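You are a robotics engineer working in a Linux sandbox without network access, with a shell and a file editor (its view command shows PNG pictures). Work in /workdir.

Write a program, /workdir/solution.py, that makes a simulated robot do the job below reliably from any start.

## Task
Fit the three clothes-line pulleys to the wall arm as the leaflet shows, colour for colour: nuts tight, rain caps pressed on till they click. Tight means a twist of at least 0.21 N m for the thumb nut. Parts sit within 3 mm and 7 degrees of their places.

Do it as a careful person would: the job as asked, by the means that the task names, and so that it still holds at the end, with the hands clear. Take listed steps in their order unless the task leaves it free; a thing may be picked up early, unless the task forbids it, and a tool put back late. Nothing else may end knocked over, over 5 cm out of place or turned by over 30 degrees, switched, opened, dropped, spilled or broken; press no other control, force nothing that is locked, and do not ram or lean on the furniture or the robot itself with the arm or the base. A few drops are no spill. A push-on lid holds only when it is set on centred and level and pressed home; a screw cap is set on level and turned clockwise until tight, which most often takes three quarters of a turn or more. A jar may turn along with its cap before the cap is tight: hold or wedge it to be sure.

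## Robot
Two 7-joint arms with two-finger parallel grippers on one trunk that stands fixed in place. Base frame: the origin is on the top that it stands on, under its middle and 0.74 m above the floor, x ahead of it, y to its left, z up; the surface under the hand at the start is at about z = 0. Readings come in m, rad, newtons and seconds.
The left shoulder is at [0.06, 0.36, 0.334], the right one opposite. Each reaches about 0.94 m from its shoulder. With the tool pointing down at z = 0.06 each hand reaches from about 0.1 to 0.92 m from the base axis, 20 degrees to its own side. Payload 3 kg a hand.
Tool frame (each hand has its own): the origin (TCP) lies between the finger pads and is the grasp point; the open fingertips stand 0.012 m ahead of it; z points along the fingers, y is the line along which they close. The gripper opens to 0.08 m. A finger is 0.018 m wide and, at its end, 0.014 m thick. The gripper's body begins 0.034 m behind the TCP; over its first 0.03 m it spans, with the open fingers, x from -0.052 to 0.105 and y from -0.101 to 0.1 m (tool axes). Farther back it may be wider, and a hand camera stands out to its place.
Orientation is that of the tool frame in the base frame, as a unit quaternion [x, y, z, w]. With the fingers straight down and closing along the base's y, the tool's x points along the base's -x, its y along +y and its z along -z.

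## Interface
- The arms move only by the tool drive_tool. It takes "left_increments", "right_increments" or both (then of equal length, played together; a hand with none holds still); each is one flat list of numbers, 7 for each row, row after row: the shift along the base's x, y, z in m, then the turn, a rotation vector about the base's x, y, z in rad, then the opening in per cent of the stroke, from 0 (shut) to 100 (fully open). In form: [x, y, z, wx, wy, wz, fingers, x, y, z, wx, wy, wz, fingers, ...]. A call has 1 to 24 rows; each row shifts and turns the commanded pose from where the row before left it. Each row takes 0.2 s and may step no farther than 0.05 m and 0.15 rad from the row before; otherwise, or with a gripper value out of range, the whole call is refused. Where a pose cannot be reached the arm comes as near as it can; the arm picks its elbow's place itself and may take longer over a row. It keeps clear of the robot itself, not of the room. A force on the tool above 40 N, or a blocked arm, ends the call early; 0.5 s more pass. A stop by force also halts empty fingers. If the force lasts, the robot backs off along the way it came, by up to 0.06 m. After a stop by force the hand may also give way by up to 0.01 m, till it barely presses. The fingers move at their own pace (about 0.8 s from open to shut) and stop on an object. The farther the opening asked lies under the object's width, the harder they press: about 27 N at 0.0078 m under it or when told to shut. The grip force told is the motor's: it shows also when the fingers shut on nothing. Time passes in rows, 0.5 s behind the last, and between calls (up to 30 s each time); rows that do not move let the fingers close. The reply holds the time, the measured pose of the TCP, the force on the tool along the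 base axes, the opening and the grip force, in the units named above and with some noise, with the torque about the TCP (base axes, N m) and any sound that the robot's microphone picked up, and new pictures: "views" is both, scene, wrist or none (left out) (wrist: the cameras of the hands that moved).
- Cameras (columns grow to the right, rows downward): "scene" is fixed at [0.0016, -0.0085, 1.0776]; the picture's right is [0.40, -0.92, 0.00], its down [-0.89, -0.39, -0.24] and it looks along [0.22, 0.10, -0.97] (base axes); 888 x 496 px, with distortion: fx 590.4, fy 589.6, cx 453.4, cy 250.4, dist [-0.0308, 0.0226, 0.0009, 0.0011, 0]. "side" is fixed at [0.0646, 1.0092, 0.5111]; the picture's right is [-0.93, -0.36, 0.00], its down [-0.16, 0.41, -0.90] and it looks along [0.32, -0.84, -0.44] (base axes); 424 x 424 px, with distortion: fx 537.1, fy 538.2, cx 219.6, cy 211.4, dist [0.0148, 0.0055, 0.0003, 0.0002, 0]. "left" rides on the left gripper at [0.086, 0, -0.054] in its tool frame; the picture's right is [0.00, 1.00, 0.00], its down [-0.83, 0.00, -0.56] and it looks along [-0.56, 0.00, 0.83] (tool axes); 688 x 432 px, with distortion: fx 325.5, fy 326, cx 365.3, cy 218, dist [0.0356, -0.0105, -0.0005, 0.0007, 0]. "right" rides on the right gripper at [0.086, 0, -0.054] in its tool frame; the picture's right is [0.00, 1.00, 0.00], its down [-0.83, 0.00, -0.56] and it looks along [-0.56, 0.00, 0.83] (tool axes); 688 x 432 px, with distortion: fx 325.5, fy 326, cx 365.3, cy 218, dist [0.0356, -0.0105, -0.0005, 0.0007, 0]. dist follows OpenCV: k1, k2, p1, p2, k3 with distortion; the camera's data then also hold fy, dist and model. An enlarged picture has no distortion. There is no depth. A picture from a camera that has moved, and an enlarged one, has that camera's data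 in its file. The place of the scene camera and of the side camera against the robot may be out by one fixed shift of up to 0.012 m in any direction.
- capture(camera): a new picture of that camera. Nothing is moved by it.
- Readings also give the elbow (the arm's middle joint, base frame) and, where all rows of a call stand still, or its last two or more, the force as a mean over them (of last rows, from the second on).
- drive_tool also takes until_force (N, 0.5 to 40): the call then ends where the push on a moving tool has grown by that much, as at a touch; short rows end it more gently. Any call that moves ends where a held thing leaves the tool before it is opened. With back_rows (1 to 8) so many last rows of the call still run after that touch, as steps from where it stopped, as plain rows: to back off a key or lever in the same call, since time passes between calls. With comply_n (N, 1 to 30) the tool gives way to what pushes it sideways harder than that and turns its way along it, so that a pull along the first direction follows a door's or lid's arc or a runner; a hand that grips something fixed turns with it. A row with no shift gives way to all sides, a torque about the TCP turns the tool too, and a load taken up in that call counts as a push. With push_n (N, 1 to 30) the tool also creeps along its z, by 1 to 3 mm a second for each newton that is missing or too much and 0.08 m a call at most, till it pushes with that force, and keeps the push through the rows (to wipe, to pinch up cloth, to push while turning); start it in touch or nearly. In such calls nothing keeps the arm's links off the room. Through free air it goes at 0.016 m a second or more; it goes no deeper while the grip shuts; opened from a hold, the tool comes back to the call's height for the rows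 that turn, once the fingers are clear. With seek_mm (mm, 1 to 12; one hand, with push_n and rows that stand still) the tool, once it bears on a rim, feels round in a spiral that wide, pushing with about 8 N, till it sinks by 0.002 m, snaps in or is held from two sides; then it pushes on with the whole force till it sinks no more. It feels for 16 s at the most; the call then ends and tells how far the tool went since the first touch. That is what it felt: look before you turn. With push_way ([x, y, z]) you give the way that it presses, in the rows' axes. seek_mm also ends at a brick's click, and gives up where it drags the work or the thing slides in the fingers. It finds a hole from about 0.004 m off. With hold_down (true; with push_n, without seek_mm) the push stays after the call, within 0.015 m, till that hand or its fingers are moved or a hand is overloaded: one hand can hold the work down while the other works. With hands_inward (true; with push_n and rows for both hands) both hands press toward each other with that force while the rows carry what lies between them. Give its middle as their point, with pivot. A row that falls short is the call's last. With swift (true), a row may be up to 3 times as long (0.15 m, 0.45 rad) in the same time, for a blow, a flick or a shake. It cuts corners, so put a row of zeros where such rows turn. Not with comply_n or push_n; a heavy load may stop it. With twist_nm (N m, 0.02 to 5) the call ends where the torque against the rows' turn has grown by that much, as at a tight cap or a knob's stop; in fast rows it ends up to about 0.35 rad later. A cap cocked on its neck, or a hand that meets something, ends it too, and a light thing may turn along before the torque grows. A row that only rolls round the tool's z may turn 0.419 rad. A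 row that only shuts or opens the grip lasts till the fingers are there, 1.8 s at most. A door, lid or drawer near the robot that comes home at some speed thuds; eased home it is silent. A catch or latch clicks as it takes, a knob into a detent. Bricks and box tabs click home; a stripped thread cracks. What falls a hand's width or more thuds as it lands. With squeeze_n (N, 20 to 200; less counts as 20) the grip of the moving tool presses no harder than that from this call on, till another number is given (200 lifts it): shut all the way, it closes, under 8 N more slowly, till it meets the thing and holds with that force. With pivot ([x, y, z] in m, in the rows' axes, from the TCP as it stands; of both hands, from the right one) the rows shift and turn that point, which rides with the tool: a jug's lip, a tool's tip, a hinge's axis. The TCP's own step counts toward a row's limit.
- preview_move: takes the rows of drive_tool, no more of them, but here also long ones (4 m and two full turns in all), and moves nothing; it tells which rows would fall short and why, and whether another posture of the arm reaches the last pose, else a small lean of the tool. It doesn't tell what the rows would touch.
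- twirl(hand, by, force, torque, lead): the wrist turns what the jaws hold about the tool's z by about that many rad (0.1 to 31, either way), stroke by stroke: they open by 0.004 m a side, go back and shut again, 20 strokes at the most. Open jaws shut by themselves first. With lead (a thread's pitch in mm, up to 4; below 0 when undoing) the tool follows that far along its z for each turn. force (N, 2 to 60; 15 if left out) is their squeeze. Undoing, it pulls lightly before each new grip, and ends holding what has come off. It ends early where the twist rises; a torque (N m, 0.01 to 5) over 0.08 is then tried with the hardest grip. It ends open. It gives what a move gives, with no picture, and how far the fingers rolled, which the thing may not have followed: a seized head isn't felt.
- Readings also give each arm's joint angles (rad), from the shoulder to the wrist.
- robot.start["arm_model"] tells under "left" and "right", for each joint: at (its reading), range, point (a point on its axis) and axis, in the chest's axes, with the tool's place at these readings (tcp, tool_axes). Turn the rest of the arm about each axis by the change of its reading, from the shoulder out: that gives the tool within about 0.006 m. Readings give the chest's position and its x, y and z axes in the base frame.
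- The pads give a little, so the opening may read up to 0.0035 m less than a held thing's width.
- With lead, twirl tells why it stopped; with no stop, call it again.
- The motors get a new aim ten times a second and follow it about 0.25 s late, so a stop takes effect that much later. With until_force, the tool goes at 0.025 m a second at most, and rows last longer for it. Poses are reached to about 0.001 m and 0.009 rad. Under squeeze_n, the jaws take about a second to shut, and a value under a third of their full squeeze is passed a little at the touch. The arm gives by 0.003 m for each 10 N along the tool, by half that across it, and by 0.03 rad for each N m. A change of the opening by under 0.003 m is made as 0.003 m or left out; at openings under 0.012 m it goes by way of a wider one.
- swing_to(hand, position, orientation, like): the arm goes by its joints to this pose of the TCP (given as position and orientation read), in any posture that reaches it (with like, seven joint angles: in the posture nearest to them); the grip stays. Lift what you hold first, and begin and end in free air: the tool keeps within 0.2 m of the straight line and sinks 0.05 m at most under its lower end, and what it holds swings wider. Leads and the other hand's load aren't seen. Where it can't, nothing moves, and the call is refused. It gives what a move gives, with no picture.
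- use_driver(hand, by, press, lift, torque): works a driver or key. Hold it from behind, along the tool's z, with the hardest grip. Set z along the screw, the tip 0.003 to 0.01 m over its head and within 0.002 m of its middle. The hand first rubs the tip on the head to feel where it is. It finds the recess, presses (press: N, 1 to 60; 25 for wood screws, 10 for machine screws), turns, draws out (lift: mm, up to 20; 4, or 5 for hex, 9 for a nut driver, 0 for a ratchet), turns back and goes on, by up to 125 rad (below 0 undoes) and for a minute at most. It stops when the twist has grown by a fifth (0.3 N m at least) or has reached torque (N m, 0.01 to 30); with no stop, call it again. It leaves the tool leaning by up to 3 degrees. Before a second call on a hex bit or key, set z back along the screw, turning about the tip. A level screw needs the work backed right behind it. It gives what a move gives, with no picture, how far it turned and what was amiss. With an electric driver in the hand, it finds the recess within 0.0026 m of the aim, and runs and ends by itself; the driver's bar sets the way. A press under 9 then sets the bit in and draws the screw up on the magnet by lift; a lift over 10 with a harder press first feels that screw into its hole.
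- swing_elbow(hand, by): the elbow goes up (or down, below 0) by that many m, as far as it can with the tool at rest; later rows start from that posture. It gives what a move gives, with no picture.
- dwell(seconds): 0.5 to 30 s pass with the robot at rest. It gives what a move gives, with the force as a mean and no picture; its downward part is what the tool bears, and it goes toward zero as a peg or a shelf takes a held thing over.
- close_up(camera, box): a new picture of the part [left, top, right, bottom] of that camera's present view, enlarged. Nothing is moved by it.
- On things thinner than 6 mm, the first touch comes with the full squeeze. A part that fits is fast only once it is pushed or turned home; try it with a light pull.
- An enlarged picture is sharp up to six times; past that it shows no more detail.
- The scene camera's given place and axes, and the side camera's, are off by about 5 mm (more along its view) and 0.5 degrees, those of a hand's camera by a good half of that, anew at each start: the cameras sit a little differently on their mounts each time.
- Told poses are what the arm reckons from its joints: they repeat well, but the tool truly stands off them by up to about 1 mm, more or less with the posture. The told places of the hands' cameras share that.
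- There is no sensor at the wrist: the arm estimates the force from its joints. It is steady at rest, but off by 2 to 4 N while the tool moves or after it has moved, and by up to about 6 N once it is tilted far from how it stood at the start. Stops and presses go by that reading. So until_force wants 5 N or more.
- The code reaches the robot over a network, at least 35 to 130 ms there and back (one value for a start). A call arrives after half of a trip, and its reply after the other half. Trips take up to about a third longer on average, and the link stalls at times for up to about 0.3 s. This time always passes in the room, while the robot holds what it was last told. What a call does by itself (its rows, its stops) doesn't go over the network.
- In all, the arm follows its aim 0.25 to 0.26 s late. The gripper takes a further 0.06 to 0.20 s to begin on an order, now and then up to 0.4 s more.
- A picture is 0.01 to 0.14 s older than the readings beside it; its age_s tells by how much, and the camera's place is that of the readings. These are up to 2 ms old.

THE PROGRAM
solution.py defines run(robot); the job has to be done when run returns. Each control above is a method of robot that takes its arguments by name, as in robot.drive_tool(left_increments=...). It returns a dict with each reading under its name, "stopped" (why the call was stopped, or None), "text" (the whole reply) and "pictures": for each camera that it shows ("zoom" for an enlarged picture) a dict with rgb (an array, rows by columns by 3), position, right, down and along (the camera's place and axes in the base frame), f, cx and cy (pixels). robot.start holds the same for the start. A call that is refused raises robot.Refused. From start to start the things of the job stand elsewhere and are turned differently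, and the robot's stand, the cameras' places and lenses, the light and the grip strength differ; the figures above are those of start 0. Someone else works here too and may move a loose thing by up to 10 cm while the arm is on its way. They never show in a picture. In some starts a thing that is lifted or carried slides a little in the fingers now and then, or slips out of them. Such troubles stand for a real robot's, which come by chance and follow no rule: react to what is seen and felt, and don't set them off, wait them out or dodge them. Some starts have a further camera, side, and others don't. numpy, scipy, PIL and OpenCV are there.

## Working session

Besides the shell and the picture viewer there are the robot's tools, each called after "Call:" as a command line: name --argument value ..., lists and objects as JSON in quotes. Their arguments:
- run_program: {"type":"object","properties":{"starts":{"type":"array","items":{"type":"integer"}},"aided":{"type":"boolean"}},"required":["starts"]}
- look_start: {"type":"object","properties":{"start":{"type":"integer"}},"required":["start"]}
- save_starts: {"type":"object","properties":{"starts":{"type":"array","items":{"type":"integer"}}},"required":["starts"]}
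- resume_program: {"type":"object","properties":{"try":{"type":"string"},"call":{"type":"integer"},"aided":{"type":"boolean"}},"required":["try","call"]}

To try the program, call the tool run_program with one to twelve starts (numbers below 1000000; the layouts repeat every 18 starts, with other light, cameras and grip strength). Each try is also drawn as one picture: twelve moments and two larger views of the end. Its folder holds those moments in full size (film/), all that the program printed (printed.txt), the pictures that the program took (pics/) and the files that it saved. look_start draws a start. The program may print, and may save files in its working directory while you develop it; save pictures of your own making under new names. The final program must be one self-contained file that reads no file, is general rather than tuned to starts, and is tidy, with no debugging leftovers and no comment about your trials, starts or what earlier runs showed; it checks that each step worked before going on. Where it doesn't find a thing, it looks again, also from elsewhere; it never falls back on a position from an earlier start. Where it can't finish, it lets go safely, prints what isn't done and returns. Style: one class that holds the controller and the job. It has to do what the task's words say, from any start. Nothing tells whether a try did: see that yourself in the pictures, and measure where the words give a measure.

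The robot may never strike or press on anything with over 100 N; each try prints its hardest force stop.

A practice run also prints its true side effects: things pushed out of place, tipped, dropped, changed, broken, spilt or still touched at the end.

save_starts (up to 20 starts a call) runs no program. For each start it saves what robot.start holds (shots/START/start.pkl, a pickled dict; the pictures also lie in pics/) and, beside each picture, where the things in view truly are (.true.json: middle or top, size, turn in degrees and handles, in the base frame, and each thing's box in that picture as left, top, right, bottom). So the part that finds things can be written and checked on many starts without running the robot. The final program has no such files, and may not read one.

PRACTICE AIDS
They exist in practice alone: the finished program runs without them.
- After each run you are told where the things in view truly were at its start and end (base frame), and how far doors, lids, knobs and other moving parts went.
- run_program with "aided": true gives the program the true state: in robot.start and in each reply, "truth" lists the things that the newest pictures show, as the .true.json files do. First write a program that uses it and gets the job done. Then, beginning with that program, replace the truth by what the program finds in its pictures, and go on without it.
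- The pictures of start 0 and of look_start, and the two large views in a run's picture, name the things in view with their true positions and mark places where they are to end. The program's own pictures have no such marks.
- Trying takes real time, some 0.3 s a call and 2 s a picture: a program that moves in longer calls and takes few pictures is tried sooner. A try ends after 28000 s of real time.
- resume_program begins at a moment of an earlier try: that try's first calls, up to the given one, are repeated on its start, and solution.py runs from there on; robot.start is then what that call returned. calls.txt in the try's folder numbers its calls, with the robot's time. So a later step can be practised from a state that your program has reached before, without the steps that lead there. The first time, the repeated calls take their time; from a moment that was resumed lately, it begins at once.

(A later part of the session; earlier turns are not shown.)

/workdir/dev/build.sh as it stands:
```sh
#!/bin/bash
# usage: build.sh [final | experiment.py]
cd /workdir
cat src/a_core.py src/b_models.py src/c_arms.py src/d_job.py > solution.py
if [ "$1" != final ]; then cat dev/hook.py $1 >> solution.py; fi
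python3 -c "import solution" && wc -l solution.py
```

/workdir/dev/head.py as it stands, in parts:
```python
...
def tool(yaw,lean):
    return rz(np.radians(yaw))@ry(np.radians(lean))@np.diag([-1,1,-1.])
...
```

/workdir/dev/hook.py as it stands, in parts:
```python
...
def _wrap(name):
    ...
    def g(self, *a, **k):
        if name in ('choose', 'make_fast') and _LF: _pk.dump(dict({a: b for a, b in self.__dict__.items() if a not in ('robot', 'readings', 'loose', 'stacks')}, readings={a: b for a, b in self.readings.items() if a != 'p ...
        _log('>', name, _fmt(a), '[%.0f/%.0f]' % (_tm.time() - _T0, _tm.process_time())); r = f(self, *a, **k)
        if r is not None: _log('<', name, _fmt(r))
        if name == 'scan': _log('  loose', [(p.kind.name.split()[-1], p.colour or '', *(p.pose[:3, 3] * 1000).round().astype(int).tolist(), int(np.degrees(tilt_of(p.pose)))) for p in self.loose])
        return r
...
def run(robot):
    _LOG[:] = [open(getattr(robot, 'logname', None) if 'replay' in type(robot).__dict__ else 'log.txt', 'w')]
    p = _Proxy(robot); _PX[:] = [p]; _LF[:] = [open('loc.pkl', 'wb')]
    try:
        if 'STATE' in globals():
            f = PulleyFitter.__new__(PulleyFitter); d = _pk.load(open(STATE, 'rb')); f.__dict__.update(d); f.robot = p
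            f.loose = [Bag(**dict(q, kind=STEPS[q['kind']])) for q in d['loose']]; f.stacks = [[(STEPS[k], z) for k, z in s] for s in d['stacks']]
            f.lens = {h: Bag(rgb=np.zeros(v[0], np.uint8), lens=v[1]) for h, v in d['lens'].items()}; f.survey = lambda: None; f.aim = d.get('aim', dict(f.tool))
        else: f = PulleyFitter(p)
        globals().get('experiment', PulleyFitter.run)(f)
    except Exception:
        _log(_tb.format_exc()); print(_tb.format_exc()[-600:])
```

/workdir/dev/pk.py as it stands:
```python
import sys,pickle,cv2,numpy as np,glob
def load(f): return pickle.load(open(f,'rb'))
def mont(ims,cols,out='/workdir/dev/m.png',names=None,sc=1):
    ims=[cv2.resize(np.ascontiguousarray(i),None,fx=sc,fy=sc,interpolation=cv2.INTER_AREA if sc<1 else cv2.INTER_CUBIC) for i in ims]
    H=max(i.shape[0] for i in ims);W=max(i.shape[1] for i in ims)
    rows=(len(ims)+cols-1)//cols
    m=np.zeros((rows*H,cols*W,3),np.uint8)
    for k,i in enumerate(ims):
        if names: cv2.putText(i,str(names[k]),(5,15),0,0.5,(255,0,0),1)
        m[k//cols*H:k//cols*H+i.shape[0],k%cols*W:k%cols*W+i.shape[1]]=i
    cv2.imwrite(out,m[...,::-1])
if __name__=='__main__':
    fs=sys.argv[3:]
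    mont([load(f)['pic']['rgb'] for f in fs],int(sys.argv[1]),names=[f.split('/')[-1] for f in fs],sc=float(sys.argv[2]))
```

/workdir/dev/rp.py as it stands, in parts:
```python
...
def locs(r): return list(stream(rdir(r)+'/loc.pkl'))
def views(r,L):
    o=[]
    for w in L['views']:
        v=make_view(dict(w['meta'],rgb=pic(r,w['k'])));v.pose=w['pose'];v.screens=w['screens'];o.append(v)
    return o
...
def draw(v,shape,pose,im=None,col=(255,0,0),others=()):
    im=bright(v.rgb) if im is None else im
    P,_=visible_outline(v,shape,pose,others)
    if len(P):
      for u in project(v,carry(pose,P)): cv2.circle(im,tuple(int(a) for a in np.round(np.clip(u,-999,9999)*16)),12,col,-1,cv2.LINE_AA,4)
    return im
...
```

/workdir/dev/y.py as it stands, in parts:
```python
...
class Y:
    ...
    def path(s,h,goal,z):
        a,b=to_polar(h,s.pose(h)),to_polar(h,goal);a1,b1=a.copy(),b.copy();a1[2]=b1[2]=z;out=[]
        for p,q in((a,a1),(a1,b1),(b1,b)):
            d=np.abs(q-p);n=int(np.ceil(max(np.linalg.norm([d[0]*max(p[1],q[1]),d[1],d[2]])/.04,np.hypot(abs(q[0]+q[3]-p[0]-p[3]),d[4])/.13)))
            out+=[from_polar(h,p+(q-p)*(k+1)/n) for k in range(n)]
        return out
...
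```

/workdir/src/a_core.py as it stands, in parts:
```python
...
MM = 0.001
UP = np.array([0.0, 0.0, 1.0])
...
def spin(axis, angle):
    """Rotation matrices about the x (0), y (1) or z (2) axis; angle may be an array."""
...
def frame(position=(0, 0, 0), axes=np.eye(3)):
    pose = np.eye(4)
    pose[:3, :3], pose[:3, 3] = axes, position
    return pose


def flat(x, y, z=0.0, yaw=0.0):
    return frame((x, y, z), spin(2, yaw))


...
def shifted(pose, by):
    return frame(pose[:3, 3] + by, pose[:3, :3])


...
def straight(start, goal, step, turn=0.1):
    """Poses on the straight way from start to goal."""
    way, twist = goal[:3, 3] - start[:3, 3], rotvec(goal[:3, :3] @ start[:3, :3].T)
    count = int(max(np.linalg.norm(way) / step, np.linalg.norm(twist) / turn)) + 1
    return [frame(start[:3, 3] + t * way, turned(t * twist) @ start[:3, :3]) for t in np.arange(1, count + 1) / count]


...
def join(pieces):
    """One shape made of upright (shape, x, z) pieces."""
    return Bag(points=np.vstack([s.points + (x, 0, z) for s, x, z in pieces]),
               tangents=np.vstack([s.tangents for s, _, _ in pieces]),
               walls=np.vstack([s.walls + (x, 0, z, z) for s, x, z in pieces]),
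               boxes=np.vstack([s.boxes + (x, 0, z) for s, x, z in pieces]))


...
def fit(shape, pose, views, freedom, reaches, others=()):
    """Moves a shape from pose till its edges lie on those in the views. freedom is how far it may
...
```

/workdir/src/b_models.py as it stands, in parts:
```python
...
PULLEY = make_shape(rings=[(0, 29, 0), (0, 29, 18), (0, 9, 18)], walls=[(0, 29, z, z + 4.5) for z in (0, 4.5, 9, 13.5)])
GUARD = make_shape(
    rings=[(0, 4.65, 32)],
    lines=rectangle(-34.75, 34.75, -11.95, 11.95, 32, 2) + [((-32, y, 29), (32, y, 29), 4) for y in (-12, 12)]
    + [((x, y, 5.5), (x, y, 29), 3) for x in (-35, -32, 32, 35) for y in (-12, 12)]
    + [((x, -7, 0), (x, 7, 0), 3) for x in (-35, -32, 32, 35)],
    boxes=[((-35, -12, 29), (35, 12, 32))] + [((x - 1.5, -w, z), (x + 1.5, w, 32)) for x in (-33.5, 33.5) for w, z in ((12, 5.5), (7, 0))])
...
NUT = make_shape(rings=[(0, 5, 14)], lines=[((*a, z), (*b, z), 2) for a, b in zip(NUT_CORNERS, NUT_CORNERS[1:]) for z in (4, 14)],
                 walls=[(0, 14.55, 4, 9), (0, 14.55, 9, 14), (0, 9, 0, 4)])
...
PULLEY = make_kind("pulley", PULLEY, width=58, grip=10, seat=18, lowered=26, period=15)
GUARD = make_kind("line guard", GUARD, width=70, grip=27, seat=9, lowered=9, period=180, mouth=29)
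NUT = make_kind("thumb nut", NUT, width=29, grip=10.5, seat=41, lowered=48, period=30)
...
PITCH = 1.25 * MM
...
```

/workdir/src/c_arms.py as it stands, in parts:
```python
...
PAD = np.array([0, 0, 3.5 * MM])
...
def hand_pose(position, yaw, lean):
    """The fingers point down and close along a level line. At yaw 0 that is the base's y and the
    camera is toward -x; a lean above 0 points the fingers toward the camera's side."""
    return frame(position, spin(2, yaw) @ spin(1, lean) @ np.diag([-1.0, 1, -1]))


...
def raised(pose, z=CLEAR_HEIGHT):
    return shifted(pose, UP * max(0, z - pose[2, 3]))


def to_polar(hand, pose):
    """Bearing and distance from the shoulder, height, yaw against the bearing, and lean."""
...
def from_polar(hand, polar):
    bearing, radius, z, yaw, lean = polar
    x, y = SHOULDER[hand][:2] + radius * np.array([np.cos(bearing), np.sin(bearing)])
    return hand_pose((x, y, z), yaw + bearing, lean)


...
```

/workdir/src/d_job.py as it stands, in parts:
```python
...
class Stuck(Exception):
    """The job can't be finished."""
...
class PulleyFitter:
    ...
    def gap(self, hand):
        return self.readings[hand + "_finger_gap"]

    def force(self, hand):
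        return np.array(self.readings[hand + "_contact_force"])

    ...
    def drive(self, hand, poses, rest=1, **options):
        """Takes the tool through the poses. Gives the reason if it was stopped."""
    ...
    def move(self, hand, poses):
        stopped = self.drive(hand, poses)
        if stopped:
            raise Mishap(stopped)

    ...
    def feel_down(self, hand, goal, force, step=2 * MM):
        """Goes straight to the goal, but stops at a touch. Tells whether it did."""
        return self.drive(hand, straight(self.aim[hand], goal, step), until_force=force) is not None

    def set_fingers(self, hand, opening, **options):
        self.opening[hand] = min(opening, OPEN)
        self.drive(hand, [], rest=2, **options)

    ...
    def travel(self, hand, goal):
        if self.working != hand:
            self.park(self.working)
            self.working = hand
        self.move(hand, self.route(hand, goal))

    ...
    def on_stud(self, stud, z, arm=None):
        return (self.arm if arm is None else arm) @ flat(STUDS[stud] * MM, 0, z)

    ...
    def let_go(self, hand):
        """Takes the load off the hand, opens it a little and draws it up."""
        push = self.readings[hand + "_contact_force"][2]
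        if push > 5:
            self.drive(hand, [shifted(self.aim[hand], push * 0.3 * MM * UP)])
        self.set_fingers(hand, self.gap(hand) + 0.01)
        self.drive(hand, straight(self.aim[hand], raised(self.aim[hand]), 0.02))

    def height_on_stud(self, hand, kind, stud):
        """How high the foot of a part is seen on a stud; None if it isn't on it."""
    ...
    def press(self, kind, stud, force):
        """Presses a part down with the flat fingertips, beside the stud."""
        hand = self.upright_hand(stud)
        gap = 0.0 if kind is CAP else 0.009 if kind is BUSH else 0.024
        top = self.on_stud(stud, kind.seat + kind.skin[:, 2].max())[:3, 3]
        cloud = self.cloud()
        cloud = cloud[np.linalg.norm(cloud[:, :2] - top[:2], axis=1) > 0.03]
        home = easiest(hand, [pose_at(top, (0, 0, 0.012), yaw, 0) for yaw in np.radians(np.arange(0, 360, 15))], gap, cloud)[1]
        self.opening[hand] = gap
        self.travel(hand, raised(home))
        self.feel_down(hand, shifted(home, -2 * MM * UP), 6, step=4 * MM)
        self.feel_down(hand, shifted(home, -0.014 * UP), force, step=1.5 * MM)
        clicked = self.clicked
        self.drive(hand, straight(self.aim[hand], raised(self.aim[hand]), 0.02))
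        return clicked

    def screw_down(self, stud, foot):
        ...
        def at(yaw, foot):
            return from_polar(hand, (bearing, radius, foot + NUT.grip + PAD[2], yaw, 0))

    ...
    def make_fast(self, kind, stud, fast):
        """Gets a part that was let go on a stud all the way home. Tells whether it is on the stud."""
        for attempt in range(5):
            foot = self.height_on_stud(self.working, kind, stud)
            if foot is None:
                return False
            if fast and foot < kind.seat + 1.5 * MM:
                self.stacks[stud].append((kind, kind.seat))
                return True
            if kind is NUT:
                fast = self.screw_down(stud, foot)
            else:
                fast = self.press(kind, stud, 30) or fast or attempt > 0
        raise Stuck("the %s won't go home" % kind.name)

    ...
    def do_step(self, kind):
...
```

```bash
cd /workdir && python3 - <<'E'
p='src/d_job.py';s=open(p).read()
s=s.replace("self.press(kind, stud, 30)","self.press(kind, stud, 38)")
s=s.replace("foot + NUT.grip + PAD[2]","foot + 0.0165")
open(p,'w').write(s)
E
cat > dev/x/nut1.py <<'E'
STATE='/workdir/runs/017_start34/state_136.pkl'
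def experiment(f):
    f.make_fast(PULLEY,1,True)
    f.do_step(GUARD)
    def stop(*a): raise Stuck('here')
    f.screw_down=stop
    f.do_step(NUT)
E
dev/build.sh dev/x/nut1.py
```

```text
1232 solution.py
```

Call:
resume_program --try "017_start34" --call 136 --aided true

```text
start 34: the program ran to its end; ended at 239 s after 0 calls; force stops 0; side effects: none; picture: runs/019_start34/film.png
truly, at the start (base frame, m): wall arm middle [0.335, 0.17, 0.034], turned -90.0 degrees; axle bush middle [0.253, 0.42, 0.016], turned -88.0 degrees; green pulley middle [0.435, 0.512, 0.013], turned -88.0 degrees; line guard middle [0.233, -0.082, 0.02], turned 3.0 degrees; axle bush middle [0.345, 0.423, 0.016], turned -88.0 degrees; red pulley middle [0.251, 0.507, 0.013], turned -88.0 degrees; line guard middle [0.333, -0.077, 0.02], turned 3.0 degrees; axle bush middle [0.437, 0.425, 0.016], turned -88.0 degrees; blue pulley middle [0.343, 0.51, 0.013], turned -88.0 degrees; line guard middle [0.432, -0.073, 0.02], turned 3.0 degrees; thumb nut middle [0.244, -0.141, 0.011], turned -87.0 degrees; rain cap middle [0.246, -0.195, 0.013], turned -87.0 degrees; thumb nut middle [0.335, -0.137, 0.011], turned -87.0 degrees; rain cap middle [0.338, -0.191, 0.013], turned -87.0 degrees; thumb nut middle [0.427, -0.133, 0.011], turned -87.0 degrees; rain cap middle [0.43, -0.187, 0.013], turned -87.0 degrees
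truly, at the end (base frame, m): wall arm middle [0.335, 0.17, 0.034], turned -90.0 degrees; axle bush middle [0.334, 0.046, 0.026], turned -179.0 degrees; green pulley middle [0.334, 0.245, 0.027], turned -164.0 degrees; line guard middle [0.233, -0.082, 0.02], turned 3.0 degrees; axle bush middle [0.335, 0.145, 0.026], turned 166.0 degrees; red pulley middle [0.336, 0.146, 0.043], turned -134.0 degrees; line guard middle [0.333, -0.077, 0.02], turned 3.0 degrees; axle bush middle [0.335, 0.245, 0.026], turned -133.0 degrees; blue pulley middle [0.335, 0.045, 0.027], turned 167.0 degrees; line guard middle [0.432, -0.073, 0.02], turned 3.0 degrees; thumb nut middle [0.244, -0.141, 0.011], turned -87.0 degrees; rain cap middle [0.246, -0.195, 0.013], turned -87.0 degrees; thumb nut middle [0.335, -0.137, 0.011], turned -87.0 degrees; rain cap middle [0.338, -0.191, 0.013], turned -87.0 degrees; thumb nut middle [0.427, -0.133, 0.011], turned -87.0 degrees; rain cap middle [0.43, -0.187, 0.013], turned -87.0 degrees
h, v in self.lens.items()}), open('state_%d.pkl' % _PX[0].n, 'wb'))
                                                ~~~~~~~~^^^^^^^^^^^^^^^^^^^^^^^^^^^^^^^^^^^^^^^^^^^^^^^^^^^^^^^^^^^^^^^^^^^^^^^^^^^^^^^^^^^^^^^^^^^^^^^^^^^^^^^^^^^^^^^^^^^^^^^^^^^^^^^^^^^^^^^^^^^^^^^^^^^^^^^^^^^^^^^^^^^^^^^^^^^^^^^^^^^^^^^^^^^^^^^^^^^^^^^^^^^^^^^^^^^^^^^^^^^^^^^^^^^^^^^^^^^^^^^^^^^^^^^^^^^^^^^^^^^^^^^^^^^^^^^^^^^^^^^^^^^^^^^^^^^^^^^^^^^^^^^^^^^^^^^^^^^^^^^^^^^^^^^^^^^^^^^^^^^^^^^^^^^^^^^^^^^^^^^^^^^^^^^^^^^^^^^^^^^^^^^^^^^^^^^^^^^^^^^^^^^^^^^^^^^^
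AttributeError: Can't get local object 'run.<locals>.<lambda>'
```

```bash
cd /workdir && python3 - <<'E'
p='dev/hook.py';s=open(p).read()
s=s.replace("if a not in ('robot', 'readings', 'loose', 'stacks')}","if a not in ('robot', 'readings', 'loose', 'stacks') and not callable(b)}")
s=s.replace("print(_tb.format_exc()[-600:])","print(_tb.format_exc().splitlines()[-1][:200])")
open(p,'w').write(s)
E
dev/build.sh dev/x/nut1.py
```

```text
1232 solution.py
```

Call:
resume_program --try "017_start34" --call 136 --aided true

```text
start 34: the program ran to its end; ended at 298 s after 35 calls; force stops 1, the hardest at 43 N; side effects: none; picture: runs/020_start34/film.png
truly, at the start (base frame, m): wall arm middle [0.335, 0.17, 0.034], turned -90.0 degrees; axle bush middle [0.253, 0.42, 0.016], turned -88.0 degrees; green pulley middle [0.435, 0.512, 0.013], turned -88.0 degrees; line guard middle [0.233, -0.082, 0.02], turned 3.0 degrees; axle bush middle [0.345, 0.423, 0.016], turned -88.0 degrees; red pulley middle [0.251, 0.507, 0.013], turned -88.0 degrees; line guard middle [0.333, -0.077, 0.02], turned 3.0 degrees; axle bush middle [0.437, 0.425, 0.016], turned -88.0 degrees; blue pulley middle [0.343, 0.51, 0.013], turned -88.0 degrees; line guard middle [0.432, -0.073, 0.02], turned 3.0 degrees; thumb nut middle [0.244, -0.141, 0.011], turned -87.0 degrees; rain cap middle [0.246, -0.195, 0.013], turned -87.0 degrees; thumb nut middle [0.335, -0.137, 0.011], turned -87.0 degrees; rain cap middle [0.338, -0.191, 0.013], turned -87.0 degrees; thumb nut middle [0.427, -0.133, 0.011], turned -87.0 degrees; rain cap middle [0.43, -0.187, 0.013], turned -87.0 degrees
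truly, at the end (base frame, m): wall arm middle [0.335, 0.17, 0.034], turned -90.0 degrees; axle bush middle [0.335, 0.046, 0.026], turned -179.0 degrees; green pulley middle [0.335, 0.245, 0.027], turned -164.0 degrees; line guard middle [0.233, -0.082, 0.02], turned 3.0 degrees; axle bush middle [0.334, 0.145, 0.026], turned 166.0 degrees; red pulley middle [0.335, 0.145, 0.027], turned -134.0 degrees; line guard middle [0.333, -0.077, 0.02], turned 3.0 degrees; axle bush middle [0.335, 0.245, 0.026], turned -133.0 degrees; blue pulley middle [0.335, 0.045, 0.027], turned 167.0 degrees; line guard middle [0.432, -0.073, 0.02], turned 3.0 degrees; thumb nut middle [0.244, -0.141, 0.011], turned -87.0 degrees; rain cap middle [0.246, -0.195, 0.013], turned -87.0 degrees; thumb nut middle [0.335, -0.137, 0.011], turned -87.0 degrees; rain cap middle [0.338, -0.191, 0.013], turned -87.0 degrees; thumb nut middle [0.427, -0.133, 0.011], turned -87.0 degrees; rain cap middle [0.43, -0.187, 0.013], turned -87.0 degrees
<run_path>.Stuck: the pulley won't go home
```

```bash
cd /workdir && grep -v "close_up\|capture\|measure_arm" runs/020_start34/log.txt | cut -c1-330 | head -24; python3 dev/rp.py 020_start34 L4 L6
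```

```text
> make_fast (pulley, 1, True) [1/0]
> height_on_stud (left, pulley, 1) [1/0]
   #1 t240 l n2 d[0. 0. 0.] w0.00 g100  -> [337.1 145.4 115.4] F [-1.7, -1.1, -1.5] Tz -0.08 gap 79.6 0.0  
     locate height_on_stud [334.7 145.4  33.3   0.2   0.2 -90. ] share 0.92 L2
< height_on_stud 0.0340
> press (pulley, 1, 38) [5/1]
   #4 t243 l n9 d[-3.1 -0.8 -0.4] w-0.53 g30  -> [334.  144.2 114.9] F [-2.2, -0.8, -2.0] Tz -0.05 gap 23.8 0.1  
   #5 t247 l n19 d[  0.   0. -69.] w0.00 g30 {'until_force': 6} -> [334.5 144.4  63.4] F [0.0, -1.3, -0.6] Tz 0.13 gap 23.8 0.0 stopped in row 15 (left hand): the force on the tool changed by as much as was asked; the commanded pose now l 
   #6 t250 l n21 d[ -0.6   0.4 -29.4] w0.00 g30 {'until_force': 38} -> [333.8 144.4  59.1] F [1.1, -1.6, 0.0] Tz -0.12 gap 23.8 0.1 stopped in row 12 (left hand): the force on the tool changed by as much as was asked; the commanded pose now l 
   #7 t251 l n4 d[ 0.   0.  55.9] w0.00 g30  -> [333.4 143.7 115.6] F [-1.2, -2.3, -2.0] Tz -0.1 gap 23.8 0.1  
< press False
> height_on_stud (left, pulley, 1) [33/1]
   #8 t253 l n2 d[0. 0. 0.] w0.00 g100  -> [333.6 143.8 115.6] F [-1.3, -2.1, -1.5] Tz -0.02 gap 79.6 0.1  
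     locate height_on_stud [334.9 144.9  27.6  -0.1   0.1 -90. ] share 0.89 L4
< height_on_stud 0.0286
> press (pulley, 1, 38) [38/2]
   #11 t255 l n2 d[0.7 0.6 0. ] w0.00 g30  -> [334.2 144.7 115.8] F [-1.5, -2.2, -1.2] Tz 0.03 gap 23.6 0.1  
   #12 t259 l n19 d[  0.   0. -69.] w0.00 g30 {'until_force': 6} -> [334.4 144.3  58.9] F [-1.8, -1.3, 1.5] Tz 0.09 gap 23.6 0.1 stopped in row 17 (left hand): the force on the tool changed by as much as was asked; the commanded pose now l 
   #13 t262 l n18 d[  0.1   0.7 -24.9] w0.00 g30 {'until_force': 38} -> [334.2 143.9  55.6] F [-0.8, -1.3, -1.2] Tz 0.17 gap 23.6 0.1 stopped in row 11 (left hand): the force on the tool changed by as much as was asked; the commanded pose now l 
   #14 t263 l n4 d[ 0.   0.  59.4] w0.00 g30  -> [334.3 144.  115.7] F [0.9, -3.5, -2.6] Tz -0.2 gap 23.6 0.1  
< press False
> height_on_stud (left, pulley, 1) [59/2]
   #15 t264 l n2 d[0. 0. 0.] w0.00 g100  -> [334.3 144.  115.7] F [0.9, -3.7, -2.4] Tz -0.19 gap 79.6 0.1  
     locate height_on_stud [334.5 145.1  24.2   0.3  -0.1 -90. ] share 0.88 L6
```

View /workdir/dev/m.png

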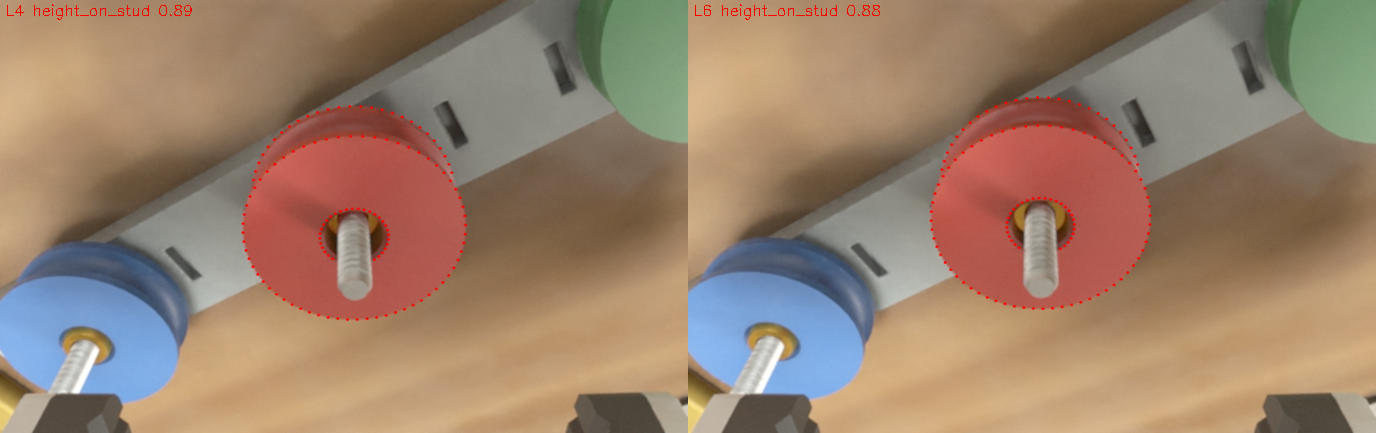

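```bash
cd /workdir && cat > dev/x/press1.py <<'E'
STATE='/workdir/runs/017_start34/state_136.pkl'
def experiment(f):
    h='left';top=f.on_stud(1,.036)[:3,3]
    home=hand_pose(top+UP*.012,to_polar(h,f.tool[h])[[0,3]].sum(),0)
    f.opening[h]=.024;f.travel(h,raised(home))
    f.feel_down(h,shifted(home,-2*MM*UP),6,step=4*MM)
    o=[]
    for n,dz,w in [(8,1,0),(4,.5,0),(4,.5,0),(1,0,0),(4,0,.1),(4,.5,-.1),(4,.5,.1),(4,1,-.1),(4,.5,0),(4,.5,.1),(4,.5,0)]:
        a=f.aim[h];s=f.drive(h,[frame(a[:3,3]-UP*dz*MM*i,spin(2,w*i)@a[:3,:3]) for i in range(1,n+1)],rest=0)
        o.append('%s %.1f:%.0f %s'%((n,dz,w),f.tool[h][2,3]*1000,f.force(h)[2],f.force(h)[:2]))
        if s: break
    print('\n'.join(o))
    f.drive(h,straight(f.aim[h],raised(f.aim[h]),.02))
E
dev/build.sh dev/x/press1.py
```

```text
1238 solution.py
```

Call:
resume_program --try "017_start34" --call 136

```text
start 34: the program ran to its end; ended at 261 s after 14 calls; force stops 0; side effects: none; picture: runs/021_start34/film.png
truly, at the start (base frame, m): wall arm middle [0.335, 0.17, 0.034], turned -90.0 degrees; axle bush middle [0.253, 0.42, 0.016], turned -88.0 degrees; green pulley middle [0.435, 0.512, 0.013], turned -88.0 degrees; line guard middle [0.233, -0.082, 0.02], turned 3.0 degrees; axle bush middle [0.345, 0.423, 0.016], turned -88.0 degrees; red pulley middle [0.251, 0.507, 0.013], turned -88.0 degrees; line guard middle [0.333, -0.077, 0.02], turned 3.0 degrees; axle bush middle [0.437, 0.425, 0.016], turned -88.0 degrees; blue pulley middle [0.343, 0.51, 0.013], turned -88.0 degrees; line guard middle [0.432, -0.073, 0.02], turned 3.0 degrees; thumb nut middle [0.244, -0.141, 0.011], turned -87.0 degrees; rain cap middle [0.246, -0.195, 0.013], turned -87.0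 degrees; thumb nut middle [0.335, -0.137, 0.011], turned -87.0 degrees; rain cap middle [0.338, -0.191, 0.013], turned -87.0 degrees; thumb nut middle [0.427, -0.133, 0.011], turned -87.0 degrees; rain cap middle [0.43, -0.187, 0.013], turned -87.0 degrees
truly, at the end (base frame, m): wall arm middle [0.335, 0.17, 0.034], turned -90.0 degrees; axle bush middle [0.335, 0.046, 0.026], turned -179.0 degrees; green pulley middle [0.335, 0.245, 0.027], turned -164.0 degrees; line guard middle [0.233, -0.082, 0.02], turned 3.0 degrees; axle bush middle [0.335, 0.146, 0.026], turned -164.0 degrees; red pulley middle [0.335, 0.146, 0.027], turned -111.0 degrees; line guard middle [0.333, -0.077, 0.02], turned 3.0 degrees; axle bush middle [0.335, 0.245, 0.026], turned -133.0 degrees; blue pulley middle [0.335, 0.045, 0.027], turned 167.0 degrees; line guard middle [0.432, -0.073, 0.02], turned 3.0 degrees; thumb nut middle [0.244, -0.141, 0.011], turned -87.0 degrees; rain cap middle [0.246, -0.195, 0.013], turned -87.0 degrees; thumb nut middle [0.335, -0.137, 0.011], turned -87.0 degrees; rain cap middle [0.338, -0.191, 0.013], turned -87.0 degrees; thumb nut middle [0.427, -0.133, 0.011], turned -87.0 degrees; rain cap middle [0.43, -0.187, 0.013], turned -87.0 degrees
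(8, 1, 0) 62.5:23 [-5.8  1. ]
(4, 0.5, 0) 61.9:26 [-6.2  1.4]
(4, 0.5, 0) 60.3:30 [-6.9  1.6]
(1, 0, 0) 60.2:29 [-6.9  1.5]
(4, 0, 0.1) 55.9:13 [-3.2 -1.7]
(4, 0.5, -0.1) 53.6:12 [ 0.  -2.4]
(4, 0.5, 0.1) 52.3:14 [ 0.5 -1.6]
(4, 1, -0.1) 48.4:14 [-4.3 -1.1]
(4, 0.5, 0) 48.3:19 [-5.3 -0.6]
(4, 0.5, 0.1) 48.3:27 [-6.1 -1.2]
(4, 0.5, 0) 48.3:30 [-4.8  0.4]
```

```bash
cd /workdir && python3 - <<'E'
p='src/d_job.py';s=open(p).read()
s=s.replace('''        self.feel_down(hand, shifted(home, -0.014 * UP), force, step=1.5 * MM)
''','''        self.work_down(hand, shifted(home, -0.01 * UP), top, force)
''')
s=s.replace('''    def set_fingers(''','''    def work_down(self, hand, goal, centre, force):
        """Pushes on toward the goal with a twist to and fro about an upright line, which eases a tight fit."""
        poses = straight(self.aim[hand], goal, 0.8 * MM)
        twists = itertools.cycle(0.1 * np.array([1, 2, 1, 0, -1, -2, -1, 0]))
        self.drive(hand, [frame(centre, spin(2, twist)) @ frame(-centre) @ pose for pose, twist in zip(poses, twists)], until_force=force)

    def set_fingers(''')
s=s.replace("self.press(kind, stud, 38)","self.press(kind, stud, 35)")
open(p,'w').write(s)
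E
dev/build.sh dev/x/nut1.py
```

```text
1238 solution.py
```

Call:
resume_program --try "017_start34" --call 136 --aided true

```text
start 34: the program ran to its end; ended at 375 s after 81 calls; force stops 0; side effects: none; picture: runs/022_start34/film.png
truly, at the start (base frame, m): wall arm middle [0.335, 0.17, 0.034], turned -90.0 degrees; axle bush middle [0.253, 0.42, 0.016], turned -88.0 degrees; green pulley middle [0.435, 0.512, 0.013], turned -88.0 degrees; line guard middle [0.233, -0.082, 0.02], turned 3.0 degrees; axle bush middle [0.345, 0.423, 0.016], turned -88.0 degrees; red pulley middle [0.251, 0.507, 0.013], turned -88.0 degrees; line guard middle [0.333, -0.077, 0.02], turned 3.0 degrees; axle bush middle [0.437, 0.425, 0.016], turned -88.0 degrees; blue pulley middle [0.343, 0.51, 0.013], turned -88.0 degrees; line guard middle [0.432, -0.073, 0.02], turned 3.0 degrees; thumb nut middle [0.244, -0.141, 0.011], turned -87.0 degrees; rain cap middle [0.246, -0.195, 0.013], turned -87.0 degrees; thumb nut middle [0.335, -0.137, 0.011], turned -87.0 degrees; rain cap middle [0.338, -0.191, 0.013], turned -87.0 degrees; thumb nut middle [0.427, -0.133, 0.011], turned -87.0 degrees; rain cap middle [0.43, -0.187, 0.013], turned -87.0 degrees
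truly, at the end (base frame, m): wall arm middle [0.334, 0.169, 0.034], turned -90.0 degrees; axle bush middle [0.333, 0.045, 0.026], turned -179.0 degrees; green pulley middle [0.333, 0.244, 0.027], turned -164.0 degrees; line guard middle [0.333, 0.045, 0.025], turned -90.0 degrees; axle bush middle [0.334, 0.145, 0.026], turned 167.0 degrees; red pulley middle [0.334, 0.145, 0.027], turned -139.0 degrees; line guard middle [0.333, 0.144, 0.025], turned -90.0 degrees; axle bush middle [0.333, 0.244, 0.026], turned -133.0 degrees; blue pulley middle [0.334, 0.045, 0.027], turned 167.0 degrees; line guard middle [0.334, 0.244, 0.025], turned -90.0 degrees; thumb nut middle [0.244, -0.141, 0.011], turned -87.0 degrees; rain cap middle [0.246, -0.195, 0.013], turned -87.0 degrees; thumb nut middle [0.335, -0.137, 0.011], turned -87.0 degrees; rain cap middle [0.338, -0.191, 0.013], turned -87.0 degrees; thumb nut middle [0.334, 0.244, 0.055], turned -30.0 degrees; rain cap middle [0.43, -0.187, 0.013], turned -87.0 degrees
<run_path>.Stuck: here
```

```bash
cd /workdir && grep "until_force\|^> \(press\|put\)\|measure_arm\|^< height" runs/022_start34/log.txt | cut -c1-175; ls runs/022_start34/*.pkl
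```

```text
     locate measure_arm [333.9 144.8  -0.7   0.   -0.  -90. ] share 0.60 L1
< height_on_stud 0.0340
> press (pulley, 1, 35) [6/1]
   #5 t247 l n19 d[  0.   0. -69.] w0.00 g30 {'until_force': 6} -> [334.2 144.2  63.5] F [-0.5, -1.8, -0.4] Tz 0.19 gap 23.8 0.1 stopped in row 15 (left hand): the force on th
   #6 t252 l n24 d[ -0.2   0.5 -19.1] w0.00 g30 {'until_force': 35} -> [334.6 143.7  49.4] F [-2.0, 0.1, 14.6] Tz 0.27 gap 23.8 0.0  
   #7 t254 l n9 d[-0.1  0.1 -6.4] w0.00 g30 {'until_force': 35} -> [334.7 144.   48.2] F [-4.2, 1.4, 31.8] Tz 0.07 gap 23.8 0.1  
     locate measure_arm [334.5 144.8  -0.9   0.    0.  -90. ] share 0.62 L3
< height_on_stud 0.0184
   #17 t272 r n8 d[  0.   0. -25.] w0.00 g100 {'until_force': 8} -> [431.  -73.1  34.5] F [-0.8, 1.4, 1.6] Tz 0.01 gap 80.0 0.1  
> put (plan(right line guard None stud 0 polar [ 38. 470.  34.  55.  -0.])) [90/2]
     locate measure_arm [334.8 145.5  -0.6   0.   -0.  -89.9] share 0.59 L8
   #23 t284 r n24 d[  0.    0.  -47.2] w0.00 g0 {'until_force': 9} -> [332.9 244.9  55.6] F [0.4, 0.3, 0.9] Tz 0.1 gap 69.7 22.3  
   #24 t287 r n10 d[  0.    0.  -17.6] w0.00 g0 {'until_force': 9} -> [333.3 245.5  39.6] F [1.7, 0.8, 5.2] Tz 0.19 gap 69.7 22.0  
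     locate measure_arm [334.4 145.3  -1.1   0.   -0.  -89.8] share 0.61 L9
< height_on_stud 0.0094
   #35 t300 r n8 d[  0.   0. -25.] w0.00 g100 {'until_force': 8} -> [332.  -77.4  34.9] F [0.5, 1.1, 2.0] Tz 0.02 gap 79.6 0.0  
> put (plan(right line guard None stud 1 polar [ 46. 393.  34.  47.  -0.])) [152/4]
     locate measure_arm [334.2 145.5  -1.1   0.   -0.  -89.8] share 0.51 L14
   #41 t313 r n24 d[  0.    0.  -47.1] w0.00 g0 {'until_force': 9} -> [332.6 145.3  55.7] F [1.2, 0.3, 2.0] Tz 0.03 gap 69.7 21.5  
   #42 t316 r n10 d[  0.    0.  -17.7] w0.00 g0 {'until_force': 9} -> [333.  145.4  39.9] F [1.1, 1.0, 6.4] Tz -0.16 gap 69.7 22.0  
     locate measure_arm [333.5 145.4  -0.8   0.    0.  -90. ] share 0.56 L15
< height_on_stud 0.0093
   #53 t329 r n8 d[  0.   0. -25.] w0.00 g100 {'until_force': 8} -> [232.5 -82.2  34.9] F [-0.1, 0.7, 1.7] Tz -0.04 gap 79.6 0.1  
> put (plan(right line guard None stud 2 polar [ 58. 328.  34.  35.  -0.])) [222/6]
     locate measure_arm [333.5 145.4  -0.6  -0.   -0.  -89.9] share 0.55 L20
   #59 t342 r n24 d[  0.    0.  -47.1] w0.00 g0 {'until_force': 9} -> [332.3  45.3  55.9] F [-0.5, 1.2, 0.1] Tz 0.14 gap 69.7 21.7  
   #60 t345 r n10 d[  0.    0.  -17.7] w0.00 g0 {'until_force': 9} -> [332.8  45.7  39.7] F [0.8, -0.1, 1.2] Tz -0.04 gap 69.7 22.6 stopped in row 10 (right hand): the force o
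     locate measure_arm [333.3 145.2  -1.1  -0.   -0.  -89.8] share 0.57 L21
< height_on_stud 0.0090
   #70 t359 r n8 d[  0.   0. -25.] w0.00 g51 {'until_force': 8} -> [ 427.  -132.4   17.6] F [1.5, 1.0, 2.4] Tz 0.11 gap 40.7 0.0  
> put (plan(right thumb nut None stud 0 polar [ 32. 432.  18.   1.  -0.])) [291/11]
     locate measure_arm [333.  145.3  -0.6  -0.    0.  -90.3] share 0.53 L26
   #76 t371 r n14 d[  0.    0.  -25.8] w0.00 g0 {'until_force': 9} -> [333.7 244.2  62.3] F [-0.2, 0.6, 2.9] Tz -0.07 gap 29.5 21.8 stopped in row 14 (right hand): the force o
     locate measure_arm [333.  143.9   0.1  -0.   -0.  -90.3] share 0.60 L27
< height_on_stud 0.0478
runs/022_start34/loc.pkl
runs/022_start34/rec.pkl
runs/022_start34/state_0.pkl
runs/022_start34/state_11.pkl
runs/022_start34/state_27.pkl
runs/022_start34/state_30.pkl
runs/022_start34/state_45.pkl
runs/022_start34/state_48.pkl
runs/022_start34/state_62.pkl
runs/022_start34/state_65.pkl
runs/022_start34/state_78.pkl
```

```bash
cd /workdir && grep "measure_held\|< line_up\|locate pick" runs/022_start34/log.txt | cut -c1-150; python3 - <<'E'
import sys;sys.path.insert(0,'/workdir/dev')
from rp import *
r='022_start34';A={L['i']:L for L in locs(r)};ims=[]
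for i in (5,6,12,18):
    L=A[i];v=views(r,L)[0];im=draw(v,L['shape'],L['r'][0]);ims.append(im)
mont(ims,2)
E
```

```text
     locate pick [431.9 -72.9   3.7   0.    0.    2.7] share 0.57 L5
> measure_held (., right, line guard, [   0.     0.    30.5  127.3 -127.3   -0. ]) [99/2]
     locate measure_held [333.8 244.7  85.7  -0.1   0.5 -89.2] share 0.67 L6
     locate measure_held [333.8 244.7  85.7  -0.1   0.5 -89.2] share 0.67 L7
< measure_held [  -1.    -0.    31.1  126.3 -127.8   -0.2]
< line_up ([  -1.    -0.    31.1  126.3 -127.8   -0.2], [333.4 245.7  30.4   0.9 179.7  -0.3])
     locate pick [332.4 -77.2   3.6   0.   -0.    2.7] share 0.66 L11
> measure_held (., right, line guard, [   0.     0.    30.5  127.3 -127.3   -0. ]) [163/4]
     locate measure_held [333.8 145.2  84.7   0.7  -0.2 -88.8] share 0.66 L12
     locate measure_held [333.8 145.1  84.7   0.6   0.  -88.7] share 0.65 L13
< measure_held [  -1.1    0.1   31.4  126.3 -128.     0.7]
< line_up ([  -1.1    0.1   31.4  126.3 -128.     0.7], [ 333.2  145.6   30.2   -0.8 -179.8    0.6])
     locate pick [233.3 -81.8   3.6   0.   -0.    2.8] share 0.67 L17
> measure_held (., right, line guard, [   0.     0.    30.5  127.3 -127.3   -0. ]) [233/6]
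     locate measure_held [333.2  44.7  85.6   0.3  -0.3 -89.7] share 0.62 L18
     locate measure_held [333.2  44.7  85.6   0.3  -0.3 -89.7] share 0.62 L19
< measure_held [  -0.9   -0.1   31.1 -127.   127.5   -0.4]
< line_up ([  -0.9   -0.1   31.1 -127.   127.5   -0.4], [ 332.9   45.5   30.4   -0.1 -179.8    0.2])
     locate pick [ 427.2 -132.2    3.6   -0.    -0.   -57.2] share 0.83 L23
> measure_held (., right, thumb nut, [   0.     0.    14.   127.3 -127.3   -0. ]) [300/11]
     locate measure_held [332.6 245.6  85.6  -0.3  -0.1   0.1] share 0.82 L24
     locate measure_held [332.6 245.7  85.5  -0.2  -0.1   0.1] share 0.82 L25
< measure_held [  -0.5   -0.    14.2 -127.4  127.1    0.2]
< line_up ([  -0.5   -0.    14.2 -127.4  127.1    0.2], [ 333.6  244.8   13.6  127.5 -127.1   -0.2])
```

View /workdir/dev/m.png

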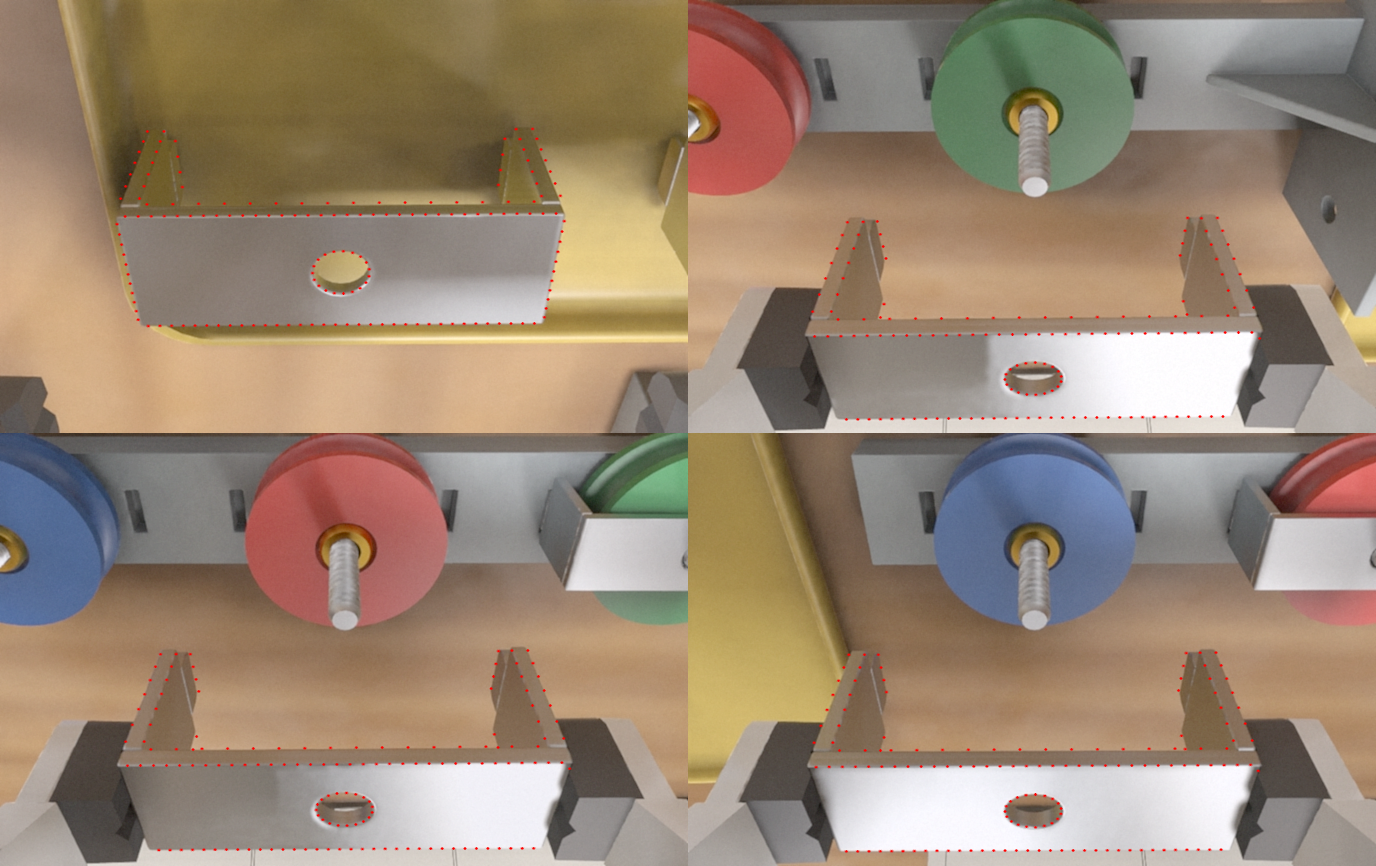

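```bash
cd /workdir && tail -4 runs/022_start34/calls.txt; cat > dev/x/nut2.py <<'E'
STATE='/workdir/runs/022_start34/state_78.pkl'
def experiment(f):
    h='right';foot=f.height_on_stud(h,NUT,0)
    centre=f.on_stud(0,0)[:2,3];bearing,radius=to_polar(h,flat(*centre))[:2]
    at=lambda yaw,foot: from_polar(h,(bearing,radius,foot+.0165,yaw,0))
    first,last=3.4,-1.8
    f.opening[h]=NUT.width+.012;f.travel(h,raised(at(first,foot)));f.feel_down(h,at(first,foot),8,step=4*MM)
    Tz=lambda: f.readings[h+'_wrist_torque'][2]
    for k in range(9):
        f.set_fingers(h,0,squeeze_n=200);t0=Tz()
        path=[at(y,max(NUT.seat,foot-(first-y)*PITCH/2/np.pi)) for y in np.linspace(first,last,23)[1:]]
        s=f.drive(h,path,rest=2,twist_nm=.25)
        now=to_polar(h,f.tool[h])[3];foot=max(NUT.seat,foot-(first-now)*PITCH/2/np.pi)
        print(k,'%.2f foot %.1f z %.1f Tz %.2f->%.2f gap %.1f'%(now,foot*1000,f.tool[h][2,3]*1000,t0,Tz(),f.gap(h)*1000),f.force(h),(s or '')[:150])
        if s and k>4: break
        f.set_fingers(h,NUT.width+.012)
        f.move(h,[at(y,foot) for y in np.linspace(now,first,int((first-now)/.35)+2)])
    f.set_fingers(h,NUT.width+.012);f.move(h,[at(y,foot) for y in np.linspace(now,first,int((first-now)/.35)+2)]);t0=Tz()
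    f.set_fingers(h,0,squeeze_n=200);o=['%.2f %.2f'%(t0,Tz())]
    for i in range(1,30):
        f.drive(h,[at(first-.04*i,foot)],rest=0);o.append('%.2f:%.2f/%.1f'%(first-to_polar(h,f.tool[h])[3],Tz(),f.gap(h)*1000))
    print(' '.join(o))
    f.let_go(h);print(f.height_on_stud(h,NUT,0))
E
dev/build.sh dev/x/nut2.py
```

```text
214 373.5 s drive_tool
215 374.9 s drive_tool
216 374.9 s close_up
217 375.0 s capture
1254 solution.py
```

Call:
resume_program --try "022_start34" --call 214

```text
start 34: the program ran to its end; ended at 472 s after 65 calls; force stops 0; side effects: none; picture: runs/023_start34/film.png
truly, at the start (base frame, m): wall arm middle [0.335, 0.17, 0.034], turned -90.0 degrees; axle bush middle [0.253, 0.42, 0.016], turned -88.0 degrees; green pulley middle [0.435, 0.512, 0.013], turned -88.0 degrees; line guard middle [0.233, -0.082, 0.02], turned 3.0 degrees; axle bush middle [0.345, 0.423, 0.016], turned -88.0 degrees; red pulley middle [0.251, 0.507, 0.013], turned -88.0 degrees; line guard middle [0.333, -0.077, 0.02], turned 3.0 degrees; axle bush middle [0.437, 0.425, 0.016], turned -88.0 degrees; blue pulley middle [0.343, 0.51, 0.013], turned -88.0 degrees; line guard middle [0.432, -0.073, 0.02], turned 3.0 degrees; thumb nut middle [0.244, -0.141, 0.011], turned -87.0 degrees; rain cap middle [0.246, -0.195, 0.013], turned -87.0 degrees; thumb nut middle [0.335, -0.137, 0.011], turned -87.0 degrees; rain cap middle [0.338, -0.191, 0.013], turned -87.0 degrees; thumb nut middle [0.427, -0.133, 0.011], turned -87.0 degrees; rain cap middle [0.43, -0.187, 0.013], turned -87.0 degrees
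truly, at the end (base frame, m): wall arm middle [0.333, 0.17, 0.034], turned -90.0 degrees; axle bush middle [0.333, 0.045, 0.026], turned -179.0 degrees; green pulley middle [0.333, 0.245, 0.027], turned -164.0 degrees; line guard middle [0.333, 0.045, 0.025], turned -90.0 degrees; axle bush middle [0.333, 0.145, 0.026], turned 167.0 degrees; red pulley middle [0.334, 0.145, 0.027], turned -139.0 degrees; line guard middle [0.333, 0.144, 0.025], turned -90.0 degrees; axle bush middle [0.333, 0.245, 0.026], turned -133.0 degrees; blue pulley middle [0.333, 0.045, 0.027], turned 167.0 degrees; line guard middle [0.333, 0.244, 0.025], turned -90.0 degrees; thumb nut middle [0.244, -0.141, 0.011], turned -87.0 degrees; rain cap middle [0.246, -0.195, 0.013], turned -87.0 degrees; thumb nut middle [0.335, -0.137, 0.011], turned -87.0 degrees; rain cap middle [0.338, -0.191, 0.013], turned -87.0 degrees; thumb nut middle [0.333, 0.245, 0.051], turned -152.0 degrees; rain cap middle [0.43, -0.187, 0.013], turned -87.0 degrees
0 -1.80 foot 47.4 z 63.5 Tz 0.05->0.00 gap 28.7 [-0.5  0.   0.8] 
1 -1.80 foot 46.3 z 63.1 Tz 0.17->-0.03 gap 28.7 [-0.5  3.7  1.8] 
2 2.58 foot 46.2 z 62.2 Tz -0.25->-0.04 gap 28.7 [0.9 0.  1.2] stopped in row 4 (right hand): the torque grew by the amount asked; the commanded pose is now the measured one
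3 -1.80 foot 45.1 z 61.6 Tz 0.01->0.05 gap 29.3 [0.1 0.4 0.6] 
4 1.32 foot 44.7 z 61.3 Tz -0.12->0.01 gap 29.3 [-0.4  0.   0.1] stopped in row 10 (right hand): the torque grew by the amount asked; the commanded pose is now the measured one
5 2.03 foot 44.4 z 61.2 Tz -0.09->0.13 gap 29.3 [-0.7 -0.2  0.8] stopped in row 7 (right hand): the torque grew by the amount asked; the commanded pose is now the measured one
0.00 0.03 0.04:0.07/28.7 0.08:0.04/28.7 0.12:-0.03/28.7 0.16:0.03/28.7 0.20:0.06/28.7 0.23:0.00/28.7 0.28:0.08/28.7 0.32:0.06/28.7 0.35:0.00/28.7 0.40:-0.01/28.7 0.44:-0.02/28.7 0.47:-0.03/28.7 0.51:0.01/28.7 0.56:-0.01/28.7 0.60:0.04/28.7 0.64:0.05/28.7 0.68:0.09/28.7 0.71:0.09/28.7 0.76:0.10/28.7 0.79:0.08/28.7 0.84:0.05/28.7 0.88:0.11/28.7 0.91:0.10/28.7 0.95:0.10/28.7 1.00:0.07/28.7 1.04:-0.01/28.7 1.08:0.09/28.7 1.11:0.03/28.7 1.16:0.05/28.7
0.044093964691519896
```

```bash
cd /workdir && sed -i 's/twist_nm=.25/twist_nm=.6/; s/range(9)/range(10)/; s/range(1,30)/range(1,34)/' dev/x/nut2.py && dev/build.sh dev/x/nut2.py
```

```text
1254 solution.py
```

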